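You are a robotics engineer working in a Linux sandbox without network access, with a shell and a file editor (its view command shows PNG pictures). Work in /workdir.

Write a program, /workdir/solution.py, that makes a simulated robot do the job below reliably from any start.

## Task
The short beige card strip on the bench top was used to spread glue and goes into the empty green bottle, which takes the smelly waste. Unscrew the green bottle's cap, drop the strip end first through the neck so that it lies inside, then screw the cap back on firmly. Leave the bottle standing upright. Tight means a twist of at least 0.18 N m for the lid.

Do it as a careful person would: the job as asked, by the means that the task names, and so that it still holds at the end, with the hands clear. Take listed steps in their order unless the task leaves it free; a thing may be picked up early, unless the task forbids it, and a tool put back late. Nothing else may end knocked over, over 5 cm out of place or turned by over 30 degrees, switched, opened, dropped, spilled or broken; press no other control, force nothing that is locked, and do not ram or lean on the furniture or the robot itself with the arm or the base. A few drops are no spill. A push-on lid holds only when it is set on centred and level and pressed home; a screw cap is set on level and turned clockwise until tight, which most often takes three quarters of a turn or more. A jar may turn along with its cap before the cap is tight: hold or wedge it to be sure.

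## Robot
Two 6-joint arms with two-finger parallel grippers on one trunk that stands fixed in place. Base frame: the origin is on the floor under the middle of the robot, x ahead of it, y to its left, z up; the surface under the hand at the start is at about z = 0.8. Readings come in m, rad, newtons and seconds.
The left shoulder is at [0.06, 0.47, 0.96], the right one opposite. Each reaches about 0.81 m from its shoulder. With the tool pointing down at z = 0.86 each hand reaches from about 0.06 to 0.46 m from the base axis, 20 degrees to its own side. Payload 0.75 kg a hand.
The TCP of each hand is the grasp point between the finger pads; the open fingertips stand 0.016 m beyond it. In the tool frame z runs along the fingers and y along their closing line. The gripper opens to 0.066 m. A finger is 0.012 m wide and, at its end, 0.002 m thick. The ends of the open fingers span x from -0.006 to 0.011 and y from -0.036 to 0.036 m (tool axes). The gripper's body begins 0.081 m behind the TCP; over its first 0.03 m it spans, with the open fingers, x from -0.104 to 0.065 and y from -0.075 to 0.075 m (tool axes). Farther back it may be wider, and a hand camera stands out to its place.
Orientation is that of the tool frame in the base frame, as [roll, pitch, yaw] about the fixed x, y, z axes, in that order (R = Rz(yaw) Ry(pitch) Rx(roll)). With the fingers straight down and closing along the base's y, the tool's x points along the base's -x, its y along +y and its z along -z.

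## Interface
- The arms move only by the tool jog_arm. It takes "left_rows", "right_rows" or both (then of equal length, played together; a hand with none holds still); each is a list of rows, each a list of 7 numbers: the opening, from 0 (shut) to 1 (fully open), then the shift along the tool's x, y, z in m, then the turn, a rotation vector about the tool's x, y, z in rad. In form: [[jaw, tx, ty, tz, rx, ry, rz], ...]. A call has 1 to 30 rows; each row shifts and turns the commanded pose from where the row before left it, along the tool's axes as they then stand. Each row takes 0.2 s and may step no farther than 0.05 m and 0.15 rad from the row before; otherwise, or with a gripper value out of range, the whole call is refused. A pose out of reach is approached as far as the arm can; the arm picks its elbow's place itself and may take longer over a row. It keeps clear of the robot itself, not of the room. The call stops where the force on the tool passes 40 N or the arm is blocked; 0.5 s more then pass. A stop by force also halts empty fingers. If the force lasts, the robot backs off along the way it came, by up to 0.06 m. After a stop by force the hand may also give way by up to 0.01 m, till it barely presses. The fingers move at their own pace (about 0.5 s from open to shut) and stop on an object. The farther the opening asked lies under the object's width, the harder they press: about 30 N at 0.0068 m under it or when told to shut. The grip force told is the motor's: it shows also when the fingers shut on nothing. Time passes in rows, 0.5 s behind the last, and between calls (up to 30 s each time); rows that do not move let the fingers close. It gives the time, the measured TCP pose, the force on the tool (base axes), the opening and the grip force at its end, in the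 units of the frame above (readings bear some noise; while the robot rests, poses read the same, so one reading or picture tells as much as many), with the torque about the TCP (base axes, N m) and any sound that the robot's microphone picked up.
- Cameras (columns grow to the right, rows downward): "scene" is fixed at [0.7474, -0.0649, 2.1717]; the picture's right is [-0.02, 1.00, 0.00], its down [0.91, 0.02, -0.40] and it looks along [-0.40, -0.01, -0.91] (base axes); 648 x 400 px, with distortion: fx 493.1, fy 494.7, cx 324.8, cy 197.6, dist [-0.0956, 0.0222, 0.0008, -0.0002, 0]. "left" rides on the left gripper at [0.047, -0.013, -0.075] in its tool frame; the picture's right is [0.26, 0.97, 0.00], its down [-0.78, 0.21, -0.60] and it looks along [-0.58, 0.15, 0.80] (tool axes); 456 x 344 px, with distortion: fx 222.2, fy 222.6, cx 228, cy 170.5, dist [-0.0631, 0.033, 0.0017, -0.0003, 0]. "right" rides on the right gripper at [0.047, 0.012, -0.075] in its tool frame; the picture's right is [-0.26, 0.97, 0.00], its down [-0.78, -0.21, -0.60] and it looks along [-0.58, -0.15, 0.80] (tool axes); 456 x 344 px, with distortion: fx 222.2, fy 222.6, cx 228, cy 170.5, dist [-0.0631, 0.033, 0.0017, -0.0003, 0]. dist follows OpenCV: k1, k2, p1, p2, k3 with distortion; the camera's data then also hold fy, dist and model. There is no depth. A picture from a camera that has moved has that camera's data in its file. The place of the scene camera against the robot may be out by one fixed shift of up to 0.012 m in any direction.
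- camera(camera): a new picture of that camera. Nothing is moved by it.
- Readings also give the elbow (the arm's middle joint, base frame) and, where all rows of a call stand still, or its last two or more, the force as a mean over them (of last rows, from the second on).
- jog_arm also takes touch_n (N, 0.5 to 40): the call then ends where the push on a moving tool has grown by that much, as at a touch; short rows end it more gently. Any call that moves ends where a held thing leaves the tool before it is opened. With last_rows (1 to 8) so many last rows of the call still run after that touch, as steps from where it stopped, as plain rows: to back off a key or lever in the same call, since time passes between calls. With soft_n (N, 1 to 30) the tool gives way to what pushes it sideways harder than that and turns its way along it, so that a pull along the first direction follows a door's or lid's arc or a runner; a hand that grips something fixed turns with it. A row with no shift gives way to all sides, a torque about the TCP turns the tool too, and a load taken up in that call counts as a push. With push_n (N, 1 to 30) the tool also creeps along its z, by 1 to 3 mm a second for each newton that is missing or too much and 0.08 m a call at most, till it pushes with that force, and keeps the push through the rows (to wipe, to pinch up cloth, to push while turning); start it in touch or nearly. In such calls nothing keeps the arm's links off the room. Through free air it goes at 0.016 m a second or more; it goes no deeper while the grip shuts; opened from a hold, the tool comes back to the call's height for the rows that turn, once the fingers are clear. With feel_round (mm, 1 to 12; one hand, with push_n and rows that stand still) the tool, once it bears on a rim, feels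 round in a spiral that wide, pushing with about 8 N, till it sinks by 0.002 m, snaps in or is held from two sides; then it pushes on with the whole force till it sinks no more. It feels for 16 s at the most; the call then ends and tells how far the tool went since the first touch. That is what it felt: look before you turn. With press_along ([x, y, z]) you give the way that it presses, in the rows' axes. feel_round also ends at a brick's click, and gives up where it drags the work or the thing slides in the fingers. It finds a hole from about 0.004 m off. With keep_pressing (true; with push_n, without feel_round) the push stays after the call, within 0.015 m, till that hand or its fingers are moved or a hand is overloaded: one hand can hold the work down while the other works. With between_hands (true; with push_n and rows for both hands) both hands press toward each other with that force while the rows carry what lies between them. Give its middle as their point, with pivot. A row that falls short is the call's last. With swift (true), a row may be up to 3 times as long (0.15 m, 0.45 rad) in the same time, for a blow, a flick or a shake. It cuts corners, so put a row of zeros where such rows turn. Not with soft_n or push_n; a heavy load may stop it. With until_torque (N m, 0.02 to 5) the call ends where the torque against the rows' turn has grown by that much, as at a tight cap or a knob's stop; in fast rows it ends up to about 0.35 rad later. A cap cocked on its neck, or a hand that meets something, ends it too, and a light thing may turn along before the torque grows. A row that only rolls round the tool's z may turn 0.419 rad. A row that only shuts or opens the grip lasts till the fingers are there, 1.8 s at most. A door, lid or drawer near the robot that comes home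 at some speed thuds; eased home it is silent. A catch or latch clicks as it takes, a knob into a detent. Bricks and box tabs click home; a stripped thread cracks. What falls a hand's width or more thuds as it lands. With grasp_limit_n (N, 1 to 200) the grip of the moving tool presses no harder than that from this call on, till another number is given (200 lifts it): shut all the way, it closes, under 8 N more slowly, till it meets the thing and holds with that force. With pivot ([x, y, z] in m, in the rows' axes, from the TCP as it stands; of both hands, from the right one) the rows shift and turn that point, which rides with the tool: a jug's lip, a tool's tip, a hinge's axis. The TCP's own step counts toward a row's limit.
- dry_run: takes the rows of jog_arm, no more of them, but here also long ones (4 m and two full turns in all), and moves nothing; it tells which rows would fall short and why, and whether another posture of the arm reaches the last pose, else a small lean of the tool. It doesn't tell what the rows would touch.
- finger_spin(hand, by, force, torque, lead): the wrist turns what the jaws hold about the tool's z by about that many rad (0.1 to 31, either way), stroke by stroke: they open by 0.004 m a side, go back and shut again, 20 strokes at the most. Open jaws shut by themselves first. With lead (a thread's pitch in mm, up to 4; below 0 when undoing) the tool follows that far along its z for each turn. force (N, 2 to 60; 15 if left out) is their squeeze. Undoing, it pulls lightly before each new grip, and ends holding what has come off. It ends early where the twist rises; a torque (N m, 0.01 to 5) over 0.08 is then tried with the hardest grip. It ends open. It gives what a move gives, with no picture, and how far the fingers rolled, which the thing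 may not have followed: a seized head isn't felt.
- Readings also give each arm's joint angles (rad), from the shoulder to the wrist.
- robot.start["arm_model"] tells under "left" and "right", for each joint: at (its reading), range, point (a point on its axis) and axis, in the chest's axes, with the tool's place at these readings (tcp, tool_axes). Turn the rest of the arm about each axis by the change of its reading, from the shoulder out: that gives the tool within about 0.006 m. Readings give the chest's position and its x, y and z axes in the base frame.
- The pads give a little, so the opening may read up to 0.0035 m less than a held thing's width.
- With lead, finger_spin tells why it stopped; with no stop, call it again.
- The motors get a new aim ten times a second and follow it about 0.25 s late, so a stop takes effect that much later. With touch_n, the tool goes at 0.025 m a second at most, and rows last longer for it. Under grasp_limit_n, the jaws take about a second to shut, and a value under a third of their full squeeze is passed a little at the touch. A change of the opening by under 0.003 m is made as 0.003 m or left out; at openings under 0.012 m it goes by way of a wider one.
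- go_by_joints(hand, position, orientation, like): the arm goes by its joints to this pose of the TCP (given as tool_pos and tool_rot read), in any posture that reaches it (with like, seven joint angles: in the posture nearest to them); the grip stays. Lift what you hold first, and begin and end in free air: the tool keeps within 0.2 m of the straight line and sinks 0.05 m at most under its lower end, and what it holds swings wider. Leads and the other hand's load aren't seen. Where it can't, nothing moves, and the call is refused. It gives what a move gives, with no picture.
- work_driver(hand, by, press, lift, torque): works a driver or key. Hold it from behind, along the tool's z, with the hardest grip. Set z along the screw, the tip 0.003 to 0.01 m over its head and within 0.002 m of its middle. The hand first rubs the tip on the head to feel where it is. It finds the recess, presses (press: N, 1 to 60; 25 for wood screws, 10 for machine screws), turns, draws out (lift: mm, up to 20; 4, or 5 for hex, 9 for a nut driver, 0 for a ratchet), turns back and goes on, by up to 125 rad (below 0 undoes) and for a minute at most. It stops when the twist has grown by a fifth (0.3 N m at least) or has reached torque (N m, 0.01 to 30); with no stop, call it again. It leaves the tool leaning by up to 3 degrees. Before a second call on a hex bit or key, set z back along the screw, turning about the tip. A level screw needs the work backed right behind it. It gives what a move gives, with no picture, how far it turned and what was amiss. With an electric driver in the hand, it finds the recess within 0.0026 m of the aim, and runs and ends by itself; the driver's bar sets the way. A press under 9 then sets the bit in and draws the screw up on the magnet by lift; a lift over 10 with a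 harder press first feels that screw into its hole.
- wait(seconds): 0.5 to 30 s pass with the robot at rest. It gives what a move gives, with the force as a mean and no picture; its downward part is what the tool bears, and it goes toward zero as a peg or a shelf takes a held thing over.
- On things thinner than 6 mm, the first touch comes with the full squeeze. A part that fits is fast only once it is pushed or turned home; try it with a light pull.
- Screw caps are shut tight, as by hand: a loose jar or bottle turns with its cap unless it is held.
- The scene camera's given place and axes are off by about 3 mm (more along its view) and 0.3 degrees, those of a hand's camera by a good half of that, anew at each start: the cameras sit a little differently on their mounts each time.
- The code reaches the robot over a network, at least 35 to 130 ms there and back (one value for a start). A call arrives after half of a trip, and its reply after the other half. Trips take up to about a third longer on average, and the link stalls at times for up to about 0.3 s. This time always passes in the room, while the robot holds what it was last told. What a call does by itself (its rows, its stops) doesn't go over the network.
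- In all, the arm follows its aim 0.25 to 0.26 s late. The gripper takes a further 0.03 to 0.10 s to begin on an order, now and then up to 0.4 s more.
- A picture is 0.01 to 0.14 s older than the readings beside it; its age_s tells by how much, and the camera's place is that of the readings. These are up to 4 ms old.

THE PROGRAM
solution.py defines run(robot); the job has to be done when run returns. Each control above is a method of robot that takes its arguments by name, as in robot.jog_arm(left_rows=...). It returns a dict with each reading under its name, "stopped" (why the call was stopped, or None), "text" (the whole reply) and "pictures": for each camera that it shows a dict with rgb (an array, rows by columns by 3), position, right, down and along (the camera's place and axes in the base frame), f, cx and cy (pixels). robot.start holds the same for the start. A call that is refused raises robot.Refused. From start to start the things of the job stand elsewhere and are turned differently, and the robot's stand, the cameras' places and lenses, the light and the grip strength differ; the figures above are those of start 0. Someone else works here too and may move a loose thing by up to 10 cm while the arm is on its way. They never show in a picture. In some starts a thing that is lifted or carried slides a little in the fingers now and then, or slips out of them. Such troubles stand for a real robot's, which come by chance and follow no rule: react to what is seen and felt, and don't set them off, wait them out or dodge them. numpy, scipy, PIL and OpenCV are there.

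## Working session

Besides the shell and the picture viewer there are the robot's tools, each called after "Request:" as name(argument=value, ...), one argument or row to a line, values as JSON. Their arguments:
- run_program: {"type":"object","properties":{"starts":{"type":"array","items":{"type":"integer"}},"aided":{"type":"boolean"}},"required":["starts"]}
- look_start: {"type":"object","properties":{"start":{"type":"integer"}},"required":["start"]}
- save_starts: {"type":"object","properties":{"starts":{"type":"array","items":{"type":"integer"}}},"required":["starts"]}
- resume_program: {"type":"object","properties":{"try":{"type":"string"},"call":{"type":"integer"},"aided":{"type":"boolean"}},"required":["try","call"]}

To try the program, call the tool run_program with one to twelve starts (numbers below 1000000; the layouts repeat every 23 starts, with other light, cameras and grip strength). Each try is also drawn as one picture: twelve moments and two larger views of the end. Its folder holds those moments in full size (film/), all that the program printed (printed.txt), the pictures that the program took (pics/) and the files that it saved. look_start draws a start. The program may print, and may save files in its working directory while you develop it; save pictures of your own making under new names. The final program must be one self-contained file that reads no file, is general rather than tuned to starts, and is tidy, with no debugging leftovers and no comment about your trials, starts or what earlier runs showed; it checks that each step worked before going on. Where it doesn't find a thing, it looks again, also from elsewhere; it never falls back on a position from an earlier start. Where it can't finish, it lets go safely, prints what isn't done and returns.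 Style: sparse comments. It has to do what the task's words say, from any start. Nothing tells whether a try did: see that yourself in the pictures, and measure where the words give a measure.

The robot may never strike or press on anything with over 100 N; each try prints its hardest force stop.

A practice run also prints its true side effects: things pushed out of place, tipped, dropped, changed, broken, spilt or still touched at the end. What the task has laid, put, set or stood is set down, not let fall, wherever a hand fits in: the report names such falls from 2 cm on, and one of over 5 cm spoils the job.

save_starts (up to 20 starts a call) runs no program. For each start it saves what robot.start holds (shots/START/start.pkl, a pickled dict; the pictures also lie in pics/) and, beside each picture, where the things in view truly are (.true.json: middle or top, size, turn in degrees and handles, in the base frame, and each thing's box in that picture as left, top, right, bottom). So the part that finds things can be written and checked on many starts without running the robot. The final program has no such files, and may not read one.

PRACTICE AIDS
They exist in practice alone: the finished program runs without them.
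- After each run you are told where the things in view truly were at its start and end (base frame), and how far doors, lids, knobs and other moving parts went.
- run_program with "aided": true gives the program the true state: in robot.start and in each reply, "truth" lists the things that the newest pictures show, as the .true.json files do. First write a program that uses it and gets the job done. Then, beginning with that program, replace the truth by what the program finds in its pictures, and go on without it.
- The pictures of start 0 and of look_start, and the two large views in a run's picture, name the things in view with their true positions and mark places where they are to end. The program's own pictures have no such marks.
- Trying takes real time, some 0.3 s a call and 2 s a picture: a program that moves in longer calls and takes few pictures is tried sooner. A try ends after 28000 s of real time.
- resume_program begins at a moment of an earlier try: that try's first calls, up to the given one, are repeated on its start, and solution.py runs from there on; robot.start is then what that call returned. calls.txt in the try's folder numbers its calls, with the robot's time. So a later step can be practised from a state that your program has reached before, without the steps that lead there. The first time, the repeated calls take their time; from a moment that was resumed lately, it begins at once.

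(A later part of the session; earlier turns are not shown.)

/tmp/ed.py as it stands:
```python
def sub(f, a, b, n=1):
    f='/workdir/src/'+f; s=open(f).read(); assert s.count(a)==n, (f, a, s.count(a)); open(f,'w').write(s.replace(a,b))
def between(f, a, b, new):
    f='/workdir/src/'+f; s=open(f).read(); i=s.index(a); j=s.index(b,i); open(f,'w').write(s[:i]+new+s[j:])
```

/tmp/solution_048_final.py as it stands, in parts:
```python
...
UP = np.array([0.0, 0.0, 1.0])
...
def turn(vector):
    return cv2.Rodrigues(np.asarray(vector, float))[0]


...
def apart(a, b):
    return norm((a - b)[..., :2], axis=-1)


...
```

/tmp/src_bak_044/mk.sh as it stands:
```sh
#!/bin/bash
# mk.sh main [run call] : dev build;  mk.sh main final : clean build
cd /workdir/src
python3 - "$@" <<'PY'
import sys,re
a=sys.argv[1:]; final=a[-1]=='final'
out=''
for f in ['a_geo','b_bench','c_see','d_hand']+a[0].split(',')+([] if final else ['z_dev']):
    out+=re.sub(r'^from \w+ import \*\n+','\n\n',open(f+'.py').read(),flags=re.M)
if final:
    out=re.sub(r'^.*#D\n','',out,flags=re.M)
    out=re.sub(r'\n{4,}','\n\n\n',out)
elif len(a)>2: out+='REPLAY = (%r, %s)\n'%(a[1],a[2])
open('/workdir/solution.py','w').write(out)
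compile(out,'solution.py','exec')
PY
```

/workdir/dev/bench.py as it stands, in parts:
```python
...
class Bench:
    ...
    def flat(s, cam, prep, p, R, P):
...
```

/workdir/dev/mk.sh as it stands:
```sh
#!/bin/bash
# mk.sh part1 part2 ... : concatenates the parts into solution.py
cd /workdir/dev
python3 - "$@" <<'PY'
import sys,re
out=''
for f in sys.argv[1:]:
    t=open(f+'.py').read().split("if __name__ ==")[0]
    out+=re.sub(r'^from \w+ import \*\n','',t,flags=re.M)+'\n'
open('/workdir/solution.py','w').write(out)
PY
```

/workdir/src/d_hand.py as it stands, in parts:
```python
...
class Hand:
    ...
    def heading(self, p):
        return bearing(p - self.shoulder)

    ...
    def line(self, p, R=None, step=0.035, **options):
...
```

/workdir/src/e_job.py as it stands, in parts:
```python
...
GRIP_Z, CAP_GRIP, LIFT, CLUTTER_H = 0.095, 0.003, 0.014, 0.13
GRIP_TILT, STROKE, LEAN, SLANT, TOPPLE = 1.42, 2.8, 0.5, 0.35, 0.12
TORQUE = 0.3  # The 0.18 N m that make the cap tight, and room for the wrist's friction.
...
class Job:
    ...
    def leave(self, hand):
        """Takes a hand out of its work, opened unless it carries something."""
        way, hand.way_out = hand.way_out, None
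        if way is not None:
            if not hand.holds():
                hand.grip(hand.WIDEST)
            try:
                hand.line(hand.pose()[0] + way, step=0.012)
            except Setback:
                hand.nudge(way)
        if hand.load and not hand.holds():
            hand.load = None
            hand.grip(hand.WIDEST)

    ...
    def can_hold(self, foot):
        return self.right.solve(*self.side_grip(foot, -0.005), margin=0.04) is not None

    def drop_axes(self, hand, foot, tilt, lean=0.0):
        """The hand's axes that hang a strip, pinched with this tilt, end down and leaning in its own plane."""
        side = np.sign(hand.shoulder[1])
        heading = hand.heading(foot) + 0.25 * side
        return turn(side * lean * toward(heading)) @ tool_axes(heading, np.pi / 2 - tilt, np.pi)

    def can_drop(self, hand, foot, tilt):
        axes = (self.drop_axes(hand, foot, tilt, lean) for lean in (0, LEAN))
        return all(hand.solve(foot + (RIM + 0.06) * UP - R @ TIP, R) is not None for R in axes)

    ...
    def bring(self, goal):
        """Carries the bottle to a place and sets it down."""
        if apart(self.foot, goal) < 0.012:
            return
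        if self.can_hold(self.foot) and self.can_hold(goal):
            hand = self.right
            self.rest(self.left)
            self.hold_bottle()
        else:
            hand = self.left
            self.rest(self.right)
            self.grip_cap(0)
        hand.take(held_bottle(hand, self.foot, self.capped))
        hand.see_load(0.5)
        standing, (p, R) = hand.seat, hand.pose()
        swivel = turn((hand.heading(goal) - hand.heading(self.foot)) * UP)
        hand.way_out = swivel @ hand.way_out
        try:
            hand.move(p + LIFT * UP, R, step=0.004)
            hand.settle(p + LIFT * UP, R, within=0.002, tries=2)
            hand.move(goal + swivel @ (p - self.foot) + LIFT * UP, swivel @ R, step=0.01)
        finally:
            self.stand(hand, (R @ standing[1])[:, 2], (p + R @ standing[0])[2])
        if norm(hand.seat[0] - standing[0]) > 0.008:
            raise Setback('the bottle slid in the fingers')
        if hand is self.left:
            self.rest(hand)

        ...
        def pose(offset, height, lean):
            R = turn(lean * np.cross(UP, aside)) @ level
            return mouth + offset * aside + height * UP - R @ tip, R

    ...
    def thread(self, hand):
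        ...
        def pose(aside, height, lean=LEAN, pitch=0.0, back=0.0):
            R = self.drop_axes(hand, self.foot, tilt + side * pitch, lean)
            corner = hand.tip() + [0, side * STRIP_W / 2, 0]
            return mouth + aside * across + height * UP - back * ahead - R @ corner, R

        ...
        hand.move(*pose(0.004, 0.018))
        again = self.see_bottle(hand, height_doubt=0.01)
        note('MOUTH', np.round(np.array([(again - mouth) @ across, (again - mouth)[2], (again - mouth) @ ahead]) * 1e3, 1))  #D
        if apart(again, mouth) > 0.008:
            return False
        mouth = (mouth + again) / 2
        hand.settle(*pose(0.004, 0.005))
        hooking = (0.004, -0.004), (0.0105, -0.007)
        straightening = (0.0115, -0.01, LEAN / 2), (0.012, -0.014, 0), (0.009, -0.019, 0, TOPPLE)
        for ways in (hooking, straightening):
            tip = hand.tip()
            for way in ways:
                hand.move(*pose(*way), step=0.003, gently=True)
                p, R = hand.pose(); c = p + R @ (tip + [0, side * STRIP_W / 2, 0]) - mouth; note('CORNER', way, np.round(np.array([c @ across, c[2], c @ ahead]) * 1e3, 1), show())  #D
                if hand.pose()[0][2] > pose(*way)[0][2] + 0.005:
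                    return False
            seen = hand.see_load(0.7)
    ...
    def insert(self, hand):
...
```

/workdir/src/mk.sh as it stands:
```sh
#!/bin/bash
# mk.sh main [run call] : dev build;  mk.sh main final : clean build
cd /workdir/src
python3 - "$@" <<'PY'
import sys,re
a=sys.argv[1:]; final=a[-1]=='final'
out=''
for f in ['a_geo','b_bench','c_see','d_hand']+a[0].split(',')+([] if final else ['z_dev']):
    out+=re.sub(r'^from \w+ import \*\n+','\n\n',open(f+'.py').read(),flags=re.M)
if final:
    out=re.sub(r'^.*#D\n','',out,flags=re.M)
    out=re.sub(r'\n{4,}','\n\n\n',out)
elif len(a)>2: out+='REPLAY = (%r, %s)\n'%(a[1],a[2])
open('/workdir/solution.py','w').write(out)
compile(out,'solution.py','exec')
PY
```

Request:
resume_program(
  try="048_start138",
  call=104,
  aided=true,
)

```text
start 138: the program ran to its end; ended at 262 s after 13 calls; force stops 0; side effects: none; picture: runs/056_start138/film.png
truly, at the start (base frame, m): thinner bottle middle [0.35, 0.147, 0.901], turned -172.0 degrees; card strip middle [0.423, 0.043, 0.801], turned 174.0 degrees; lid middle [0.35, 0.147, 0.998], turned -173.0 degrees; lasting margin middle [0.521, -0.348, 0.9], its own corners [[0.59, -0.32, 0.887], [0.472, -0.319, 0.914], [0.472, -0.372, 0.914], [0.59, -0.387, 0.887]], 44% lying open; bench stove knob middle [0.5, 0.358, 0.858], turned to 0.0 degrees (shut 0.0, open 150.0); lasting margin middle [0.521, -0.202, 0.901], its own corners [[0.59, -0.163, 0.887], [0.472, -0.178, 0.915], [0.472, -0.231, 0.916], [0.59, -0.23, 0.887]], 49% lying open; shoe on its last middle [0.59, -0.349, 0.853], turned 180.0 degrees; pincer handle middle [0.58, -0.485, 0.809], turned to 10.0 degrees (shut 0.0, open 42.0)
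truly, at the end (base frame, m): thinner bottle middle [0.249, 0.157, 0.901], turned -160.0 degrees; card strip middle [0.249, 0.157, 0.811], turned -8.0 degrees; lid middle [0.319, 0.35, 0.808], turned 32.0 degrees; lasting margin middle [0.521, -0.348, 0.9], its own corners [[0.59, -0.32, 0.887], [0.472, -0.319, 0.914], [0.472, -0.372, 0.914], [0.59, -0.387, 0.887]], 44% lying open; bench stove knob middle [0.5, 0.358, 0.858], turned to 0.0 degrees (shut 0.0, open 150.0); lasting margin middle [0.521, -0.202, 0.901], its own corners [[0.59, -0.163, 0.887], [0.472, -0.178, 0.915], [0.472, -0.231, 0.916], [0.59, -0.23, 0.887]], 49% lying open; bound insole middle [0.6, 0.101, 0.807], turned 2.0 degrees; shoe on its last middle [0.59, -0.051, 0.853], turned -180.0 degrees; bound insole middle [0.6, 0.101, 0.802], turned 0.0 degrees; shoe on its last middle [0.59, -0.349, 0.853], turned 180.0 degrees; pincer handle middle [0.58, -0.485, 0.809], turned to 10.0 degrees (shut 0.0, open 42.0)
truly, parts that move: bench stove knob turns from 0 (shut) to 150 (open) degrees: 0 at the start, 0 to 0 on the way, 0 at the end; pincer handle turns from 0 (shut) to 42 (open) degrees: 10 at the start, 10 to 10 on the way, 10 at the end
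SOUND release tle [0.249, 0.157, 0.902] -160 0 rip [0.247, 0.156, 1.005] -119 106 lid [0.319, 0.35, 0.808] 32 0
 SOUND heard: thud
 SOUND inside True tle [0.249, 0.157, 0.901] -160 0 rip [0.249, 0.157, 0.811] -8 15 lid [0.319, 0.35, 0.808] 32 0
 Traceback (most recent call last):
```

```bash
cd /workdir/src; sed -n '/--- live/,$p' ../runs/055_start137/out.txt | cut -c1-170 | head -50; python3 - <<'E'
import sys; sys.path.insert(0,'/tmp')
from ed import *
sub('e_job.py',"2.8, 0.5, 0.35, 0.12","2.8, 0.5, 0.35, 0.3")
sub('e_job.py',"(0.009, -0.019, 0, TOPPLE)","(0.009, -0.019, 0, TOPPLE, 0.003 * side)")
sub('e_job.py',"""        \"\"\"Hooks the strip's low corner into the mouth, leads it to the wall and straightens it. True if it went in.\"\"\"""",
"""        \"\"\"Hooks the strip's low corner into the mouth, straightens it, and slants it so that it will fall flat.\"\"\"""")
sub('e_job.py',"""        axes = (self.drop_axes(hand, foot, tilt, lean) for lean in (0, LEAN))
""","""        slanted = tilt + np.sign(hand.shoulder[1]) * TOPPLE
        axes = (self.drop_axes(hand, foot, *angles) for angles in ((tilt, LEAN), (tilt, 0), (slanted, 0)))
""")
sub('e_job.py',"""            try:
                hand.line(hand.pose()[0] + way, step=0.012)
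            except Setback:""","""            goal = hand.pose()[0] + way
            try:
                for step in (0.012, 0.004, 0.002):
                    if not hand.line(goal, step=step):
                        break
            except Setback:""")
sub('e_job.py',"""        if self.can_hold(self.foot) and self.can_hold(goal):
""","""        ends = np.array([self.foot, goal])
        far_left = apart(ends, self.right.shoulder).max() > 0.76 and apart(ends, self.left.shoulder).max() < 0.495
        if self.can_hold(self.foot) and self.can_hold(goal) and not far_left:
""")
sub('e_job.py',"swivel = turn((hand.heading(goal) - hand.heading(self.foot)) * UP)","swivel = turn((self.right.heading(goal) - self.right.heading(self.foot)) * UP)")
E
ls /tmp/t4*.py; grep -l "plan(" /tmp/t*.py
```

```text
--- live ---
  r t236 [0.312  0.1226 1.0225] err [ 0.4 -0.1  0.6] [-0.  -0.1  0.1] F [ 5.1 20.4 -2.3] gap 0.0174 q [ 1.3  0.5  1.4 -1.2  0.4 -1.8]
CORNER (0.009, -0.019, 0, 0.12) [  8.5 -18.4   0.2] tle [0.319, 0.14, 0.901] -47 0 rip [0.318, 0.138, 1.008] 45 98 lid [0.361, 0.342, 0.808] 141 0
  #118 pic right tle [0.319, 0.14, 0.902] -47 0 rip [0.315, 0.137, 1.013] 47 98 lid [0.361, 0.342, 0.808] 141 0
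held strip [ 1.4 -1.3 -4.6] [-0.6  3.3 -0. ] 0.97 0.95 13
TIP moved [-0.2 -1.9 -3. ]
  r t268 [0.309  0.1231 1.0564] err [-3.1  0.5 -1.1] [0.3 0.5 0.5] F [-0.3 -0.3 -8.8] gap 0.0174 q [ 1.3  0.4  1.4 -1.   0.4 -2. ]
  r t270 [0.2371 0.0465 1.0707] err [ 1.6 -1.3  2.2] [ 0.1 -0.4 -0.2] F [ 3.5 16.  -1. ] gap 0.0174 q [ 1.5  0.2  1.6 -1.3  0.8 -2.1]
  #121 pic right tle [0.319, 0.14, 0.902] -47 0 rip [0.248, 0.056, 1.056] -30 94 lid [0.361, 0.342, 0.808] 141 0
right level innov [-0.3 -1.1 -1.4] [ 0. -0. -0.] chi 3 [-0.5  0.3  0.2  1.5 -0.6 -1.5] [ 5.5 -2.5  1.6]
bottle [0.3477 0.1597 0.8   ] 0.47 [0.3259 0.1391 0.8029] [0.3249 0.1404 1.0059] [-0.4 -0.3  0. ] [0.27 0.92] 126
  r t273 [0.2362 0.1147 1.0503] err [-1.1  0.7 -4.2] [-0.4  0.2 -0.4] F [-1.  -9.6 -1.2] gap 0.0174 q [ 1.5  0.5  1.3 -1.2  0.9 -2.2]
  #123 pic right tle [0.319, 0.14, 0.902] -47 0 rip [0.247, 0.125, 1.037] -32 93 lid [0.361, 0.342, 0.808] 141 0
held strip [ 0.   1.1 -3.8] [-0.5  4.4  0.1] 0.99 0.99 20
  r t275 [0.2615 0.0817 1.058 ] err [1.5 1.1 3.5] [0.4 0.  0.2] F [ 0.3 21.2  1.2] gap 0.0174 q [ 1.5  0.4  1.4 -1.1  0.9 -2.3]
  #125 pic right tle [0.319, 0.14, 0.902] -47 0 rip [0.272, 0.091, 1.043] -39 90 lid [0.361, 0.342, 0.808] 141 0
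bottle [0.3458 0.1537 0.8   ] 0.31 [0.3257 0.139  0.8034] [0.3246 0.1402 1.0063] [-0.3 -0.3 -0. ] [0.35 0.93] 85
  r t277 [0.3014 0.1359 1.057 ] err [-0.6 -0.5 -3.9] [-0.5  0.1 -0.1] F [ -3.3 -24.9  -5.8] gap 0.0174 q [ 1.4  0.6  1.  -1.   0.9 -2.5]
  #127 pic right tle [0.319, 0.14, 0.902] -47 0 rip [0.312, 0.145, 1.043] -40 89 lid [0.361, 0.342, 0.808] 141 0
bottle [0.3371 0.1392 0.8   ] 0.35 [0.3275 0.1405 0.7992] [0.3272 0.1403 1.0022] [ 0.1 -0.1  0. ] [0.72 0.72] 67
MOUTH [-2.  -4.2  1.7]
  r t279 [0.3037 0.1367 1.0473] err [0.3 0.2 1.4] [ 0.2 -0.1 -0. ] F [0.2 6.4 6.1] gap 0.0174 q [ 1.4  0.6  1.  -1.   0.9 -2.5]
  r t281 [0.3036 0.1364 1.0374] err [ 0.2 -0.   0.6] [ 0.2 -0.1 -0.2] F [-0.2  5.2  6.5] gap 0.0174 q [ 1.4  0.6  1.1 -1.   0.9 -2.4]
CORNER (0.004, -0.004) [ 3.8 -3.4  0.2] tle [0.319, 0.14, 0.902] -47 0 rip [0.314, 0.145, 1.023] -39 90 lid [0.361, 0.342, 0.808] 141 0
  r t284 [0.2988 0.1406 1.0353] err [0.5 0.1 1.4] [-0.2 -0.1 -0.1] F [ -2.6 -21.   -2.2] gap 0.0174 q [ 1.4  0.6  1.  -1.   0.9 -2.5]
CORNER (0.0105, -0.007) [10.  -5.6  0.3] tle [0.317, 0.141, 0.902] -47 1 rip [0.309, 0.149, 1.021] -40 89 lid [0.361, 0.342, 0.808] 141 0
  #131 pic right tle [0.317, 0.141, 0.902] -47 1 rip [0.309, 0.149, 1.021] -40 89 lid [0.361, 0.342, 0.808] 141 0
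held strip [-0.2  1.1 -3.7] [-0.6  4.6  0.1] 1.0 1.0 20
TIP moved [-0.1  0.1  0.1]
  r t288 [0.3052 0.1349 1.0342] err [ 0.4 -0.5  1.6] [0.2 0.1 0.2] F [ 3.6 23.8  1.4] gap 0.0174 q [ 1.3  0.6  1.1 -0.8  0.7 -2.4]
CORNER (0.0115, -0.01, 0.25) [11.1 -8.4 -0.1] tle [0.317, 0.141, 0.902] -47 1 rip [0.313, 0.146, 1.018] -40 89 lid [0.361, 0.342, 0.808] 141 0
  r t293 [0.3116 0.1301 1.0266] err [-0.4  0.2 -1.4] [-0.2  0.   0.1] F [ 4.5 23.2  0.7] gap 0.0174 q [ 1.3  0.5  1.2 -0.6  0.5 -2.4]
CORNER (0.012, -0.014, 0) [ 12.4 -15.5  -0.2] tle [0.317, 0.141, 0.902] -47 1 rip [0.316, 0.144, 1.01] -65 89 lid [0.361, 0.342, 0.808] 141 0
  r t296 [0.3115 0.1247 1.0195] err [-0.2  0.1 -1.2] [-0.  -0.2  0. ] F [ 5.5 19.3 -1.2] gap 0.0174 q [ 1.3  0.5  1.4 -1.1  0.4 -1.9]
CORNER (0.009, -0.019, 0, 0.12) [  9.1 -20.2   0. ] tle [0.319, 0.14, 0.901] -47 0 rip [0.317, 0.14, 1.005] 33 96 lid [0.361, 0.342, 0.808] 141 0
  #135 pic right tle [0.318, 0.14, 0.902] -47 0 rip [0.317, 0.14, 1.005] 33 96 lid [0.361, 0.342, 0.808] 141 0
held strip [ 0.   1.  -3.2] [-1.4  4.4  0.1] 1.0 0.99 15
TIP moved [-0.   0.4  0.5]
  r t300 [0.3095 0.1234 1.0157] err [-0.1  1.2  0.6] [ 0.2 -0.   0.4] F [2.6 3.1 5.9] gap 0.0174 q [ 1.3  0.5  1.5 -1.9  0.4 -1.1]
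  #137 pic right tle [0.318, 0.141, 0.902] -47 0 rip [0.317, 0.14, 1.005] 46 107 lid [0.361, 0.342, 0.808] 141 0
held strip [ 0.7  0.9 -2.7] [-1.1  5.5  0.2] 0.98 0.96 13
SOUND release tle [0.318, 0.141, 0.902] -47 0 rip [0.317, 0.14, 1.005] 46 107 lid [0.361, 0.342, 0.808] 141 0
SOUND heard: thud
  r grip 0.04 0.0405 0.1 [0.3095 0.1229 1.0147]
  r grip 0.066 0.066 0.1 [0.3095 0.1229 1.0146]
  r t307 [0.2971 0.1066 1.0753] err [-0.1 -0.5  0.7] [0.7 0.3 0.2] F [ 2.2  5.2 -5.9] gap 0.066 q [ 1.3  0.3  1.5 -1.6  0.4 -1.4]
  room [0.03 0.03 0.03 0.03]
  r t317 [ 0.2648 -0.4495  1.1351] err [-5.2  0.5  5.1] [ 0.1 -0.7 -0.3] F [9.1 2.1 7.7] gap 0.066 q [ 0.1 -0.5  1.8 -0.   1.8  0.1]
  room [0.03 0.03 0.03 0.03]
  l t327 [0.3107 0.1538 1.0824] err [ 0.1  0.9 -9.1] [ 0.7  1.2 -0.1] F [ 0.8 -1.7  5.4] gap 0.066 q [-1.  -0.3  2.   0.4  0.8  2.6]
/tmp/t4.py
/tmp/t40.py
/tmp/t41.py
/tmp/t42.py
/tmp/t43.py
/tmp/t44.py
/tmp/t45.py
/tmp/t46.py
/tmp/t30.py
/tmp/t40.py
/tmp/t5.py
```

```bash
cd /workdir/src; cat /tmp/t40.py | head -40; ./mk.sh e_job; time python3 /tmp/t40.py 2>&1 | tail -30 | cut -c1-160
```

```text
import sys,time; sys.path.insert(0,'/workdir/src')
from dv import *
from e_job import *
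import builtins
last=[]
builtins.note=lambda *a: last.append(a)
class F: pass
rng=np.random.default_rng(int(sys.argv[1])); costs=[]
for i in range(int(sys.argv[1]),23,2):
    f=F(); f.start=s=pickle.load(open(f'/workdir/shots/{i}/start.pkl','rb')); v=View(s['pictures']['scene']); J=Job(f); J.bench=B=Bench(v)
    if i==7: B.back=0.53
    T={t['name']:t for t in json.load(open(f'/workdir/shots/{i}/pics/000_scene.true.json'))['things']}
    J.foot=on_bench(np.array(T['thinner bottle']['centre'])); st=T['card strip']; p0=on_bench(np.array(st['centre'])); J.strip=p0,toward(np.radians(st['yaw']))
    J.foot=J.plan(True)[0]; J.cap=np.array([(B.front+B.back)/2-0.02,0.34,0.8]); n=0
    while n<16:
        p=p0+rng.uniform(0.05,0.1)*toward(rng.uniform(0,6.3)); a=toward(np.radians(st['yaw']+rng.uniform(-20,20)))
        if not B.front+0.03<p[0]<B.back+0.01 or apart(p,J.foot)<0.06: continue
        n+=1; J.strip=p,a
        try: J.plan(True)
        except Setback: print(i,'FAIL',round(B.front,3),round(B.back,3),p.round(3),round(np.degrees(bearing(a))),last[-1][1:],flush=True)
        costs.append(last[-1][1])
print(np.percentile(costs,[50,80,90,95,99]),len(costs))
Traceback (most recent call last):
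  File "/tmp/t40.py", line 8, in <module>
    rng=np.random.default_rng(int(sys.argv[1])); costs=[]
                                  ~~~~~~~~^^^
IndexError: list index out of range
real	0m0.609s
user	0m0.669s
sys	0m0.097s
```

```bash
cd /workdir/src; (OMP_NUM_THREADS=1 python3 /tmp/t40.py 0 > /tmp/a0.txt 2>&1 & OMP_NUM_THREADS=1 python3 /tmp/t40.py 1 > /tmp/a1.txt 2>&1; wait); cut -c1-170 /tmp/a0.txt /tmp/a1.txt; rm -f /workdir/idx.json
```

```text
[ 0.6    4.96   9.09  12.935 23.19 ] 192
1 FAIL 0.23 0.52 [0.528 0.001 0.8  ] 119 (np.float64(31.3), ('left', array([ 0.49, -0.87, -0.  ]), np.float64(0.75), 0.66), array([0.37, 0.12, 0.8 ]), array([0.29, 0.08, 
21 FAIL 0.234 0.524 [0.528 0.079 0.8  ] 113 (np.float64(27.4), ('left', array([ 0.4 , -0.92, -0.  ]), np.float64(0.75), 0.66), array([0.294, 0.1  , 0.8  ]), array([0.294,
21 FAIL 0.234 0.524 [0.531 0.112 0.8  ] 112 (np.float64(30.5), ('left', array([ 0.38, -0.92, -0.  ]), np.float64(0.75), 0.66), array([0.294, 0.1  , 0.8  ]), array([0.294,
[ 0.8    3.9    6.6   14.45  28.175] 176
```

Request:
run_program(
  starts=[139,140,141,142,143,144,145,146,147,148,149,159],
  aided=true,
)

```text
start 139: the program ran to its end; ended at 453 s after 218 calls; force stops 0; side effects: none; picture: runs/057_start139/film.png
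truly, at the start (base frame, m): thinner bottle middle [0.467, 0.112, 0.901], turned -170.0 degrees; card strip middle [0.48, -0.053, 0.801], turned 123.0 degrees; lid middle [0.467, 0.112, 0.998], turned -170.0 degrees; lasting margin middle [0.571, -0.348, 0.9], its own corners [[0.64, -0.32, 0.887], [0.522, -0.319, 0.914], [0.522, -0.372, 0.914], [0.64, -0.387, 0.887]], 44% lying open
truly, at the end (base frame, m): thinner bottle middle [0.468, 0.105, 0.901], turned -174.0 degrees; lasting margin middle [0.571, -0.348, 0.9], its own corners [[0.64, -0.32, 0.887], [0.522, -0.319, 0.914], [0.522, -0.372, 0.914], [0.64, -0.387, 0.887]], 44% lying open; bench stove knob middle [0.55, 0.358, 0.858], turned to 0.0 degrees (shut 0.0, open 150.0); lid middle [0.468, 0.105, 0.999], turned -163.0 degrees
truly, parts that move: bench stove knob turns from 0 (shut) to 150 (open) degrees: 0 at the start, 0 to 0 on the way, 0 at the end
Setback in drop_strip: the strip lay askew in the fingers and was drawn nearer
 SOUND heard: thud
 TURNED 241.0 [0.18 0.38 0.31] [ 0.03 -0.11 -0.26] tle [0.355, 0.119, 0.902] -165 1 rip [0.355, 0.118, 0.813] -21 15 lid [0.355, 0.12, 1.0] -155 1
 Done: the strip is in the bottle and the cap is on tight.

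start 140: the program ran to its end; ended at 488 s after 233 calls; force stops 0; side effects: none; picture: runs/057_start140/film.png
truly, at the start (base frame, m): thinner bottle middle [0.389, 0.198, 0.901], turned -46.0 degrees; card strip middle [0.425, 0.103, 0.801], turned 63.0 degrees; lid middle [0.389, 0.198, 0.998], turned -46.0 degrees; lasting margin middle [0.571, -0.298, 0.9], its own corners [[0.64, -0.27, 0.887], [0.522, -0.269, 0.914], [0.522, -0.322, 0.914], [0.64, -0.337, 0.887]], 44% lying open; bench stove knob middle [0.55, 0.408, 0.858], turned to 0.0 degrees (shut 0.0, open 150.0)
truly, at the end (base frame, m): thinner bottle middle [0.392, 0.194, 0.901], turned -45.0 degrees; lid middle [0.392, 0.194, 0.999], turned -36.0 degrees; bench stove knob middle [0.55, 0.408, 0.858], turned to 0.0 degrees (shut 0.0, open 150.0); lasting margin middle [0.571, -0.298, 0.9], its own corners [[0.64, -0.27, 0.887], [0.522, -0.269, 0.914], [0.522, -0.322, 0.914], [0.64, -0.337, 0.887]], 44% lying open
truly, parts that move: bench stove knob turns from 0 (shut) to 150 (open) degrees: 0 at the start, 0 to 0 on the way, 0 at the end; pincer handle turns from 0 (shut) to 42 (open) degrees: 10 at the start, 10 to 10 on the way, 10 at the end
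Setback in drop_strip: the strip is not where it was
 SOUND heard: thud
 Setback in drop_strip: the strip is not seen in the bottle
 TURNED 245.0 [-0.1  -0.16  0.35] [-0.03 -0.09 -0.23] tle [0.297, 0.172, 0.902] -39 0 lid [0.297, 0.173, 0.999] -30 0
 Done: the strip is in the bottle and the cap is on tight.

start 141: the program ran to its end; ended at 352 s after 168 calls; force stops 0; side effects: shank strip on the floor; picture: runs/057_start141/film.png
truly, at the start (base frame, m): thinner bottle middle [0.312, 0.097, 0.901], turned -169.0 degrees; card strip middle [0.301, 0.003, 0.801], turned -118.0 degrees; lid middle [0.312, 0.097, 0.998], turned -169.0 degrees; lasting margin middle [0.571, -0.348, 0.9], its own corners [[0.64, -0.32, 0.887], [0.522, -0.319, 0.914], [0.522, -0.372, 0.914], [0.64, -0.387, 0.887]], 44% lying open; bench stove knob middle [0.55, 0.358, 0.858], turned to 0.0 degrees (shut 0.0, open 150.0)
truly, at the end (base frame, m): thinner bottle middle [0.318, 0.098, 0.901], turned -170.0 degrees; lid middle [0.318, 0.098, 0.999], turned -162.0 degrees; lasting margin middle [0.571, -0.348, 0.9], its own corners [[0.64, -0.32, 0.887], [0.522, -0.319, 0.914], [0.522, -0.372, 0.914], [0.64, -0.387, 0.887]], 44% lying open; bench stove knob middle [0.55, 0.358, 0.858], turned to 0.0 degrees (shut 0.0, open 150.0)
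truly, parts that move: bench stove knob turns from 0 (shut) to 150 (open) degrees: 0 at the start, 0 to 0 on the way, 0 at the end; pincer handle turns from 0 (shut) to 42 (open) degrees: 10 at the start, 10 to 10 on the way, 10 at the end
SOUND heard: thud, thud, thud
 Setback in drop_strip: stopped in row 10 (right hand): the held thing left the tool; the commanded pose is now the measured one
 Setback in drop_strip: the card strip is not in sight
 TURNED 240.0 [-0.29 -0.13  0.35] [-0.45  0.09 -0.23] tle [0.319, 0.099, 0.902] -170 1 lid [0.32, 0.1, 0.999] -162 1
 Not done: the strip is not known to be in the bottle

start 142: the program ran to its end; ended at 341 s after 163 calls; force stops 0; side effects: none; picture: runs/057_start142/film.png
truly, at the start (base frame, m): thinner bottle middle [0.25, 0.159, 0.901], turned 11.0 degrees; card strip middle [0.381, 0.07, 0.801], turned -86.0 degrees; lid middle [0.25, 0.159, 0.998], turned 11.0 degrees; lasting margin middle [0.521, -0.348, 0.9], its own corners [[0.59, -0.32, 0.887], [0.472, -0.319, 0.914], [0.472, -0.372, 0.914], [0.59, -0.387, 0.887]], 44% lying open; bench stove knob middle [0.5, 0.358, 0.858], turned to 0.0 degrees (shut 0.0, open 150.0); lasting margin middle [0.521, -0.202, 0.901], its own corners [[0.59, -0.163, 0.887], [0.472, -0.178, 0.915], [0.472, -0.231, 0.916], [0.59, -0.23, 0.887]], 49% lying open; shoe on its last middle [0.59, -0.349, 0.853], turned 180.0 degrees; pincer handle middle [0.58, -0.485, 0.809], turned to 10.0 degrees (shut 0.0, open 42.0)
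truly, at the end (base frame, m): thinner bottle middle [0.247, 0.163, 0.901], turned 10.0 degrees; lid middle [0.247, 0.163, 0.998], turned 16.0 degrees; lasting margin middle [0.521, -0.348, 0.9], its own corners [[0.59, -0.32, 0.887], [0.472, -0.319, 0.914], [0.472, -0.372, 0.914], [0.59, -0.387, 0.887]], 44% lying open; bench stove knob middle [0.5, 0.358, 0.858], turned to 0.0 degrees (shut 0.0, open 150.0); lasting margin middle [0.521, -0.202, 0.901], its own corners [[0.59, -0.163, 0.887], [0.472, -0.178, 0.915], [0.472, -0.231, 0.916], [0.59, -0.23, 0.887]], 49% lying open; shoe on its last middle [0.59, -0.349, 0.853], turned 180.0 degrees; pincer handle middle [0.58, -0.485, 0.809], turned to 10.0 degrees (shut 0.0, open 42.0)
truly, parts that move: bench stove knob turns from 0 (shut) to 150 (open) degrees: 0 at the start, 0 to 0 on the way, 0 at the end; pincer handle turns from 0 (shut) to 42 (open) degrees: 10 at the start, 10 to 10 on the way, 10 at the end
SOUND heard: thud
 TURNED 240.0 [-0.15 -0.03  0.32] [-0.18 -0.06 -0.2 ] tle [0.248, 0.166, 0.903] 10 1 rip [0.247, 0.163, 0.813] 165 164 lid [0.249, 0.168, 1.0] 16 1
 Done: the strip is in the bottle and the cap is on tight.

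start 143: the program ran to its end; ended at 513 s after 264 calls; force stops 0; side effects: none; picture: runs/057_start143/film.png
truly, at the start (base frame, m): thinner bottle middle [0.388, 0.281, 0.901], turned -70.0 degrees; card strip middle [0.359, 0.108, 0.801], turned 101.0 degrees; lid middle [0.388, 0.281, 0.998], turned -70.0 degrees; lasting margin middle [0.571, -0.348, 0.9], its own corners [[0.64, -0.32, 0.887], [0.522, -0.319, 0.914], [0.522, -0.372, 0.914], [0.64, -0.387, 0.887]], 44% lying open
truly, at the end (base frame, m): thinner bottle middle [0.386, 0.282, 0.901], turned -67.0 degrees; lid middle [0.386, 0.282, 0.999], turned -56.0 degrees; lasting margin middle [0.571, -0.348, 0.9], its own corners [[0.64, -0.32, 0.887], [0.522, -0.319, 0.914], [0.522, -0.372, 0.914], [0.64, -0.387, 0.887]], 44% lying open; bench stove knob middle [0.55, 0.358, 0.858], turned to 0.0 degrees (shut 0.0, open 150.0)
truly, parts that move: bench stove knob turns from 0 (shut) to 150 (open) degrees: 0 at the start, 0 to 0 on the way, 0 at the end; pincer handle turns from 0 (shut) to 42 (open) degrees: 10 at the start, 10 to 10 on the way, 10 at the end
Setback in drop_strip: the strip is not where it was
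 Setback in drop_strip: the strip slipped out of the fingers
 Setback in drop_strip: stopped in row 7 (right hand): the held thing left the tool; the commanded pose is now the measured one
 SOUND heard: thud
 TURNED 244.0 [-0.01 -0.2   0.36] [ 0.19 -0.17 -0.25] tle [0.301, 0.178, 0.902] -65 1 rip [0.3, 0.178, 0.812] 56 164 lid [0.301, 0.179, 0.999] -55 1
 Done: the strip is in the bottle and the cap is on tight.

start 144: the program ran to its end; ended at 442 s after 217 calls; force stops 0; side effects: none; picture: runs/057_start144/film.png
truly, at the start (base frame, m): thinner bottle middle [0.302, 0.038, 0.901], turned 172.0 degrees; card strip middle [0.447, -0.084, 0.801], turned -80.0 degrees; lasting margin middle [0.521, -0.348, 0.9], its own corners [[0.59, -0.32, 0.887], [0.472, -0.319, 0.914], [0.472, -0.372, 0.914], [0.59, -0.387, 0.887]], 44% lying open; bench stove knob middle [0.5, 0.358, 0.858], turned to 0.0 degrees (shut 0.0, open 150.0); lasting margin middle [0.521, -0.202, 0.901], its own corners [[0.59, -0.163, 0.887], [0.472, -0.178, 0.915], [0.472, -0.231, 0.916], [0.59, -0.23, 0.887]], 49% lying open; shoe on its last middle [0.59, -0.349, 0.853], turned 180.0 degrees; pincer handle middle [0.58, -0.485, 0.809], turned to 10.0 degrees (shut 0.0, open 42.0)
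truly, at the end (base frame, m): thinner bottle middle [0.3, 0.041, 0.901], turned 169.0 degrees; lasting margin middle [0.521, -0.348, 0.9], its own corners [[0.59, -0.32, 0.887], [0.472, -0.319, 0.914], [0.472, -0.372, 0.914], [0.59, -0.387, 0.887]], 44% lying open; bench stove knob middle [0.5, 0.358, 0.858], turned to 0.0 degrees (shut 0.0, open 150.0); lasting margin middle [0.521, -0.202, 0.901], its own corners [[0.59, -0.163, 0.887], [0.472, -0.178, 0.915], [0.472, -0.231, 0.916], [0.59, -0.23, 0.887]], 49% lying open; lid middle [0.3, 0.041, 0.999], turned 172.0 degrees; shoe on its last middle [0.59, -0.349, 0.853], turned 180.0 degrees; pincer handle middle [0.58, -0.485, 0.809], turned to 10.0 degrees (shut 0.0, open 42.0)
truly, parts that move: bench stove knob turns from 0 (shut) to 150 (open) degrees: 0 at the start, 0 to 0 on the way, 0 at the end; pincer handle turns from 0 (shut) to 42 (open) degrees: 10 at the start, 10 to 10 on the way, 10 at the end
Setback in drop_strip: the strip lay askew in the fingers and was drawn nearer
 SOUND heard: thud
 TURNED 240.0 [0.42 0.31 0.31] [ 0.2  -0.13 -0.22] tle [0.258, 0.142, 0.902] 176 1 rip [0.258, 0.141, 0.812] 76 165 lid [0.258, 0.143, 0.999] 179 1
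 Done: the strip is in the bottle and the cap is on tight.

start 145: the program ran to its end; ended at 412 s after 209 calls; force stops 0; side effects: none; picture: runs/057_start145/film.png
truly, at the start (base frame, m): thinner bottle middle [0.363, 0.266, 0.901], turned 73.0 degrees; card strip middle [0.411, -0.094, 0.801], turned -109.0 degrees; lid middle [0.363, 0.266, 0.998], turned 73.0 degrees; lasting margin middle [0.571, -0.348, 0.9], its own corners [[0.64, -0.32, 0.887], [0.522, -0.319, 0.914], [0.522, -0.372, 0.914], [0.64, -0.387, 0.887]], 44% lying open; bench stove knob middle [0.55, 0.358, 0.858], turned to 0.0 degrees (shut 0.0, open 150.0)
truly, at the end (base frame, m): thinner bottle middle [0.362, 0.264, 0.901], turned 75.0 degrees; lid middle [0.362, 0.264, 0.999], turned 76.0 degrees; lasting margin middle [0.571, -0.348, 0.9], its own corners [[0.64, -0.32, 0.887], [0.522, -0.319, 0.914], [0.522, -0.372, 0.914], [0.64, -0.387, 0.887]], 44% lying open; bench stove knob middle [0.55, 0.358, 0.858], turned to 0.0 degrees (shut 0.0, open 150.0)
truly, parts that move: bench stove knob turns from 0 (shut) to 150 (open) degrees: 0 at the start, 0 to 0 on the way, 0 at the end; pincer handle turns from 0 (shut) to 42 (open) degrees: 10 at the start, 10 to 10 on the way, 10 at the end
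SOUND heard: thud
 TURNED 242.0 [-0.27 -0.38  0.37] [-0.41  0.09 -0.24] tle [0.324, 0.138, 0.902] 73 1 rip [0.324, 0.138, 0.811] 180 166 lid [0.325, 0.139, 0.999] 74 1
 Done: the strip is in the bottle and the cap is on tight.

start 146: the program ran to its end; ended at 508 s after 238 calls; force stops 0; side effects: thinner bottle tipped; thinner bottle was pushed out of place; picture: runs/057_start146/film.png
truly, at the start (base frame, m): thinner bottle middle [0.353, 0.153, 0.901], turned 138.0 degrees; card strip middle [0.47, 0.105, 0.801], turned 108.0 degrees; lid middle [0.353, 0.153, 0.998], turned 138.0 degrees; lasting margin middle [0.571, -0.348, 0.9], its own corners [[0.64, -0.32, 0.887], [0.522, -0.319, 0.914], [0.522, -0.372, 0.914], [0.64, -0.387, 0.887]], 44% lying open
truly, at the end (base frame, m): thinner bottle middle [0.333, -0.025, 0.829], turned -169.0 degrees; lasting margin middle [0.571, -0.348, 0.9], its own corners [[0.64, -0.32, 0.887], [0.522, -0.319, 0.914], [0.522, -0.372, 0.914], [0.64, -0.387, 0.887]], 44% lying open; bench stove knob middle [0.55, 0.358, 0.858], turned to 0.0 degrees (shut 0.0, open 150.0); lasting margin middle [0.571, -0.202, 0.901], its own corners [[0.64, -0.163, 0.887], [0.522, -0.178, 0.915], [0.522, -0.231, 0.916], [0.64, -0.23, 0.887]], 49% lying open; lid middle [0.352, -0.12, 0.829], turned -169.0 degrees
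truly, parts that move: bench stove knob turns from 0 (shut) to 150 (open) degrees: 0 at the start, 0 to 0 on the way, 0 at the end
SOUND heard: thud
 TURNED 240.0 [0.41 0.13 0.34] [-0.08 -0.07 -0.24] tle [0.3, 0.08, 0.902] 138 0 rip [0.301, 0.08, 0.812] -66 15 lid [0.3, 0.081, 0.999] 143 0
 Setback in put_back: the bottle slid in the fingers
 SOUND heard: thud
 Setback in put_back: the bottle is not where it was
 Setback in put_back: the bottle is not where it was
 Setback in put_back: the bottle is not where it was
 Setback in put_back: the bottle is not where it was
 Setback in put_back: the bottle is not where it was
 Setback in put_back: the bottle is not where it was
 Setback in put_back: the bottle is not where it was
 Setback in put_back: the bottle is not where it was
 Setback in put_back: the bottle is not where it was
 Setback in put_back: the bottle is not where it was

start 147: the program ran to its end; ended at 412 s after 203 calls; force stops 0; side effects: none; picture: runs/057_start147/film.png
truly, at the start (base frame, m): thinner bottle middle [0.403, 0.086, 0.901], turned -37.0 degrees; card strip middle [0.401, 0.004, 0.801], turned 164.0 degrees; lid middle [0.403, 0.086, 0.998], turned -37.0 degrees; lasting margin middle [0.571, -0.348, 0.9], its own corners [[0.64, -0.32, 0.887], [0.522, -0.319, 0.914], [0.522, -0.372, 0.914], [0.64, -0.387, 0.887]], 44% lying open
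truly, at the end (base frame, m): thinner bottle middle [0.403, 0.085, 0.901], turned -40.0 degrees; lasting margin middle [0.571, -0.348, 0.9], its own corners [[0.64, -0.32, 0.887], [0.522, -0.319, 0.914], [0.522, -0.372, 0.914], [0.64, -0.387, 0.887]], 44% lying open; bench stove knob middle [0.55, 0.358, 0.858], turned to 0.0 degrees (shut 0.0, open 150.0); lid middle [0.403, 0.085, 0.999], turned -19.0 degrees; lasting margin middle [0.571, -0.202, 0.901], its own corners [[0.64, -0.163, 0.887], [0.522, -0.178, 0.915], [0.522, -0.231, 0.916], [0.64, -0.23, 0.887]], 49% lying open
truly, parts that move: bench stove knob turns from 0 (shut) to 150 (open) degrees: 0 at the start, 0 to 0 on the way, 0 at the end
Setback in drop_strip: the strip is not where it was
 SOUND heard: thud
 TURNED 242.0 [0.43 0.17 0.34] [ 0.27 -0.18 -0.26] tle [0.301, 0.17, 0.902] -28 0 rip [0.301, 0.17, 0.812] -113 165 lid [0.301, 0.17, 0.999] -7 0
 Done: the strip is in the bottle and the cap is on tight.

start 148: the program ran to its end; ended at 343 s after 169 calls; force stops 0; side effects: none; picture: runs/057_start148/film.png
truly, at the start (base frame, m): thinner bottle middle [0.361, 0.089, 0.901], turned -116.0 degrees; card strip middle [0.406, -0.13, 0.801], turned -106.0 degrees; lid middle [0.361, 0.089, 0.998], turned -116.0 degrees; lasting margin middle [0.521, -0.348, 0.9], its own corners [[0.59, -0.32, 0.887], [0.472, -0.319, 0.914], [0.472, -0.372, 0.914], [0.59, -0.387, 0.887]], 44% lying open; bench stove knob middle [0.5, 0.358, 0.858], turned to 0.0 degrees (shut 0.0, open 150.0); lasting margin middle [0.521, -0.202, 0.901], its own corners [[0.59, -0.163, 0.887], [0.472, -0.178, 0.915], [0.472, -0.231, 0.916], [0.59, -0.23, 0.887]], 49% lying open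; shoe on its last middle [0.59, -0.349, 0.853], turned 180.0 degrees; pincer handle middle [0.58, -0.485, 0.809], turned to 10.0 degrees (shut 0.0, open 42.0)
truly, at the end (base frame, m): thinner bottle middle [0.37, 0.089, 0.901], turned -116.0 degrees; lasting margin middle [0.521, -0.348, 0.9], its own corners [[0.59, -0.32, 0.887], [0.472, -0.319, 0.914], [0.472, -0.372, 0.914], [0.59, -0.387, 0.887]], 44% lying open; bench stove knob middle [0.5, 0.358, 0.858], turned to 0.0 degrees (shut 0.0, open 150.0); lid middle [0.37, 0.089, 0.999], turned -112.0 degrees; lasting margin middle [0.521, -0.202, 0.901], its own corners [[0.59, -0.163, 0.887], [0.472, -0.178, 0.915], [0.472, -0.231, 0.916], [0.59, -0.23, 0.887]], 49% lying open; shoe on its last middle [0.59, -0.349, 0.853], turned 180.0 degrees; pincer handle middle [0.58, -0.485, 0.809], turned to 10.0 degrees (shut 0.0, open 42.0)
truly, parts that move: bench stove knob turns from 0 (shut) to 150 (open) degrees: 0 at the start, 0 to 0 on the way, 0 at the end; pincer handle turns from 0 (shut) to 42 (open) degrees: 10 at the start, 10 to 10 on the way, 10 at the end
SOUND heard: thud
 TURNED 241.0 [-0.37 -0.41  0.38] [-0.49  0.25 -0.3 ] tle [0.37, 0.089, 0.902] -116 0 rip [0.369, 0.089, 0.812] -180 165 lid [0.37, 0.088, 0.999] -113 0
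 Done: the strip is in the bottle and the cap is on tight.

start 149: the program ran to its end; ended at 575 s after 268 calls; force stops 0; side effects: none; picture: runs/057_start149/film.png
truly, at the start (base frame, m): thinner bottle middle [0.479, 0.224, 0.901], turned 169.0 degrees; card strip middle [0.432, -0.058, 0.801], turned 158.0 degrees; lid middle [0.479, 0.224, 0.998], turned 169.0 degrees; lasting margin middle [0.571, -0.298, 0.9], its own corners [[0.64, -0.27, 0.887], [0.522, -0.269, 0.914], [0.522, -0.322, 0.914], [0.64, -0.337, 0.887]], 44% lying open
truly, at the end (base frame, m): thinner bottle middle [0.479, 0.226, 0.901], turned 172.0 degrees; lid middle [0.479, 0.226, 0.999], turned 172.0 degrees; bench stove knob middle [0.55, 0.408, 0.858], turned to 0.0 degrees (shut 0.0, open 150.0); lasting margin middle [0.571, -0.298, 0.9], its own corners [[0.64, -0.27, 0.887], [0.522, -0.269, 0.914], [0.522, -0.322, 0.914], [0.64, -0.337, 0.887]], 44% lying open
truly, parts that move: bench stove knob turns from 0 (shut) to 150 (open) degrees: 0 at the start, 0 to 0 on the way, 0 at the end; pincer handle turns from 0 (shut) to 42 (open) degrees: 10 at the start, 10 to 10 on the way, 10 at the end
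SOUND heard: thud
 Setback in drop_strip: stopped in row 12 (right hand): the held thing left the tool; the commanded pose is now the measured one
 SOUND heard: thud
 Setback in drop_strip: the strip is not seen in the bottle
 TURNED 245.0 [-0.25 -0.16  0.36] [-0.28  0.03 -0.18] tle [0.334, 0.117, 0.902] 177 0 lid [0.333, 0.117, 0.999] 177 0
 Done: the strip is in the bottle and the cap is on tight.

start 159: the program ran to its end; ended at 421 s after 211 calls; force stops 0; side effects: none; picture: runs/057_start159/film.png
truly, at the start (base frame, m): thinner bottle middle [0.453, 0.206, 0.901], turned 93.0 degrees; card strip middle [0.459, 0.11, 0.801], turned 124.0 degrees; lid middle [0.453, 0.206, 0.998], turned 93.0 degrees; lasting margin middle [0.571, -0.298, 0.9], its own corners [[0.64, -0.27, 0.887], [0.522, -0.269, 0.914], [0.522, -0.322, 0.914], [0.64, -0.337, 0.887]], 44% lying open; bench stove knob middle [0.55, 0.408, 0.858], turned to 0.0 degrees (shut 0.0, open 150.0)
truly, at the end (base frame, m): thinner bottle middle [0.456, 0.208, 0.901], turned 90.0 degrees; lid middle [0.456, 0.208, 0.999], turned 89.0 degrees; bench stove knob middle [0.55, 0.408, 0.858], turned to 0.0 degrees (shut 0.0, open 150.0); lasting margin middle [0.571, -0.298, 0.9], its own corners [[0.64, -0.27, 0.887], [0.522, -0.269, 0.914], [0.522, -0.322, 0.914], [0.64, -0.337, 0.887]], 44% lying open
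truly, parts that move: bench stove knob turns from 0 (shut) to 150 (open) degrees: 0 at the start, 0 to 0 on the way, 0 at the end
Setback in drop_strip: the strip is not where it was
 SOUND heard: thud
 TURNED 239.0 [0.2  0.17 0.34] [ 0.11 -0.15 -0.17] tle [0.297, 0.088, 0.902] 99 1 rip [0.298, 0.087, 0.813] -90 15 lid [0.297, 0.089, 0.999] 98 1
 Done: the strip is in the bottle and the cap is on tight.
```

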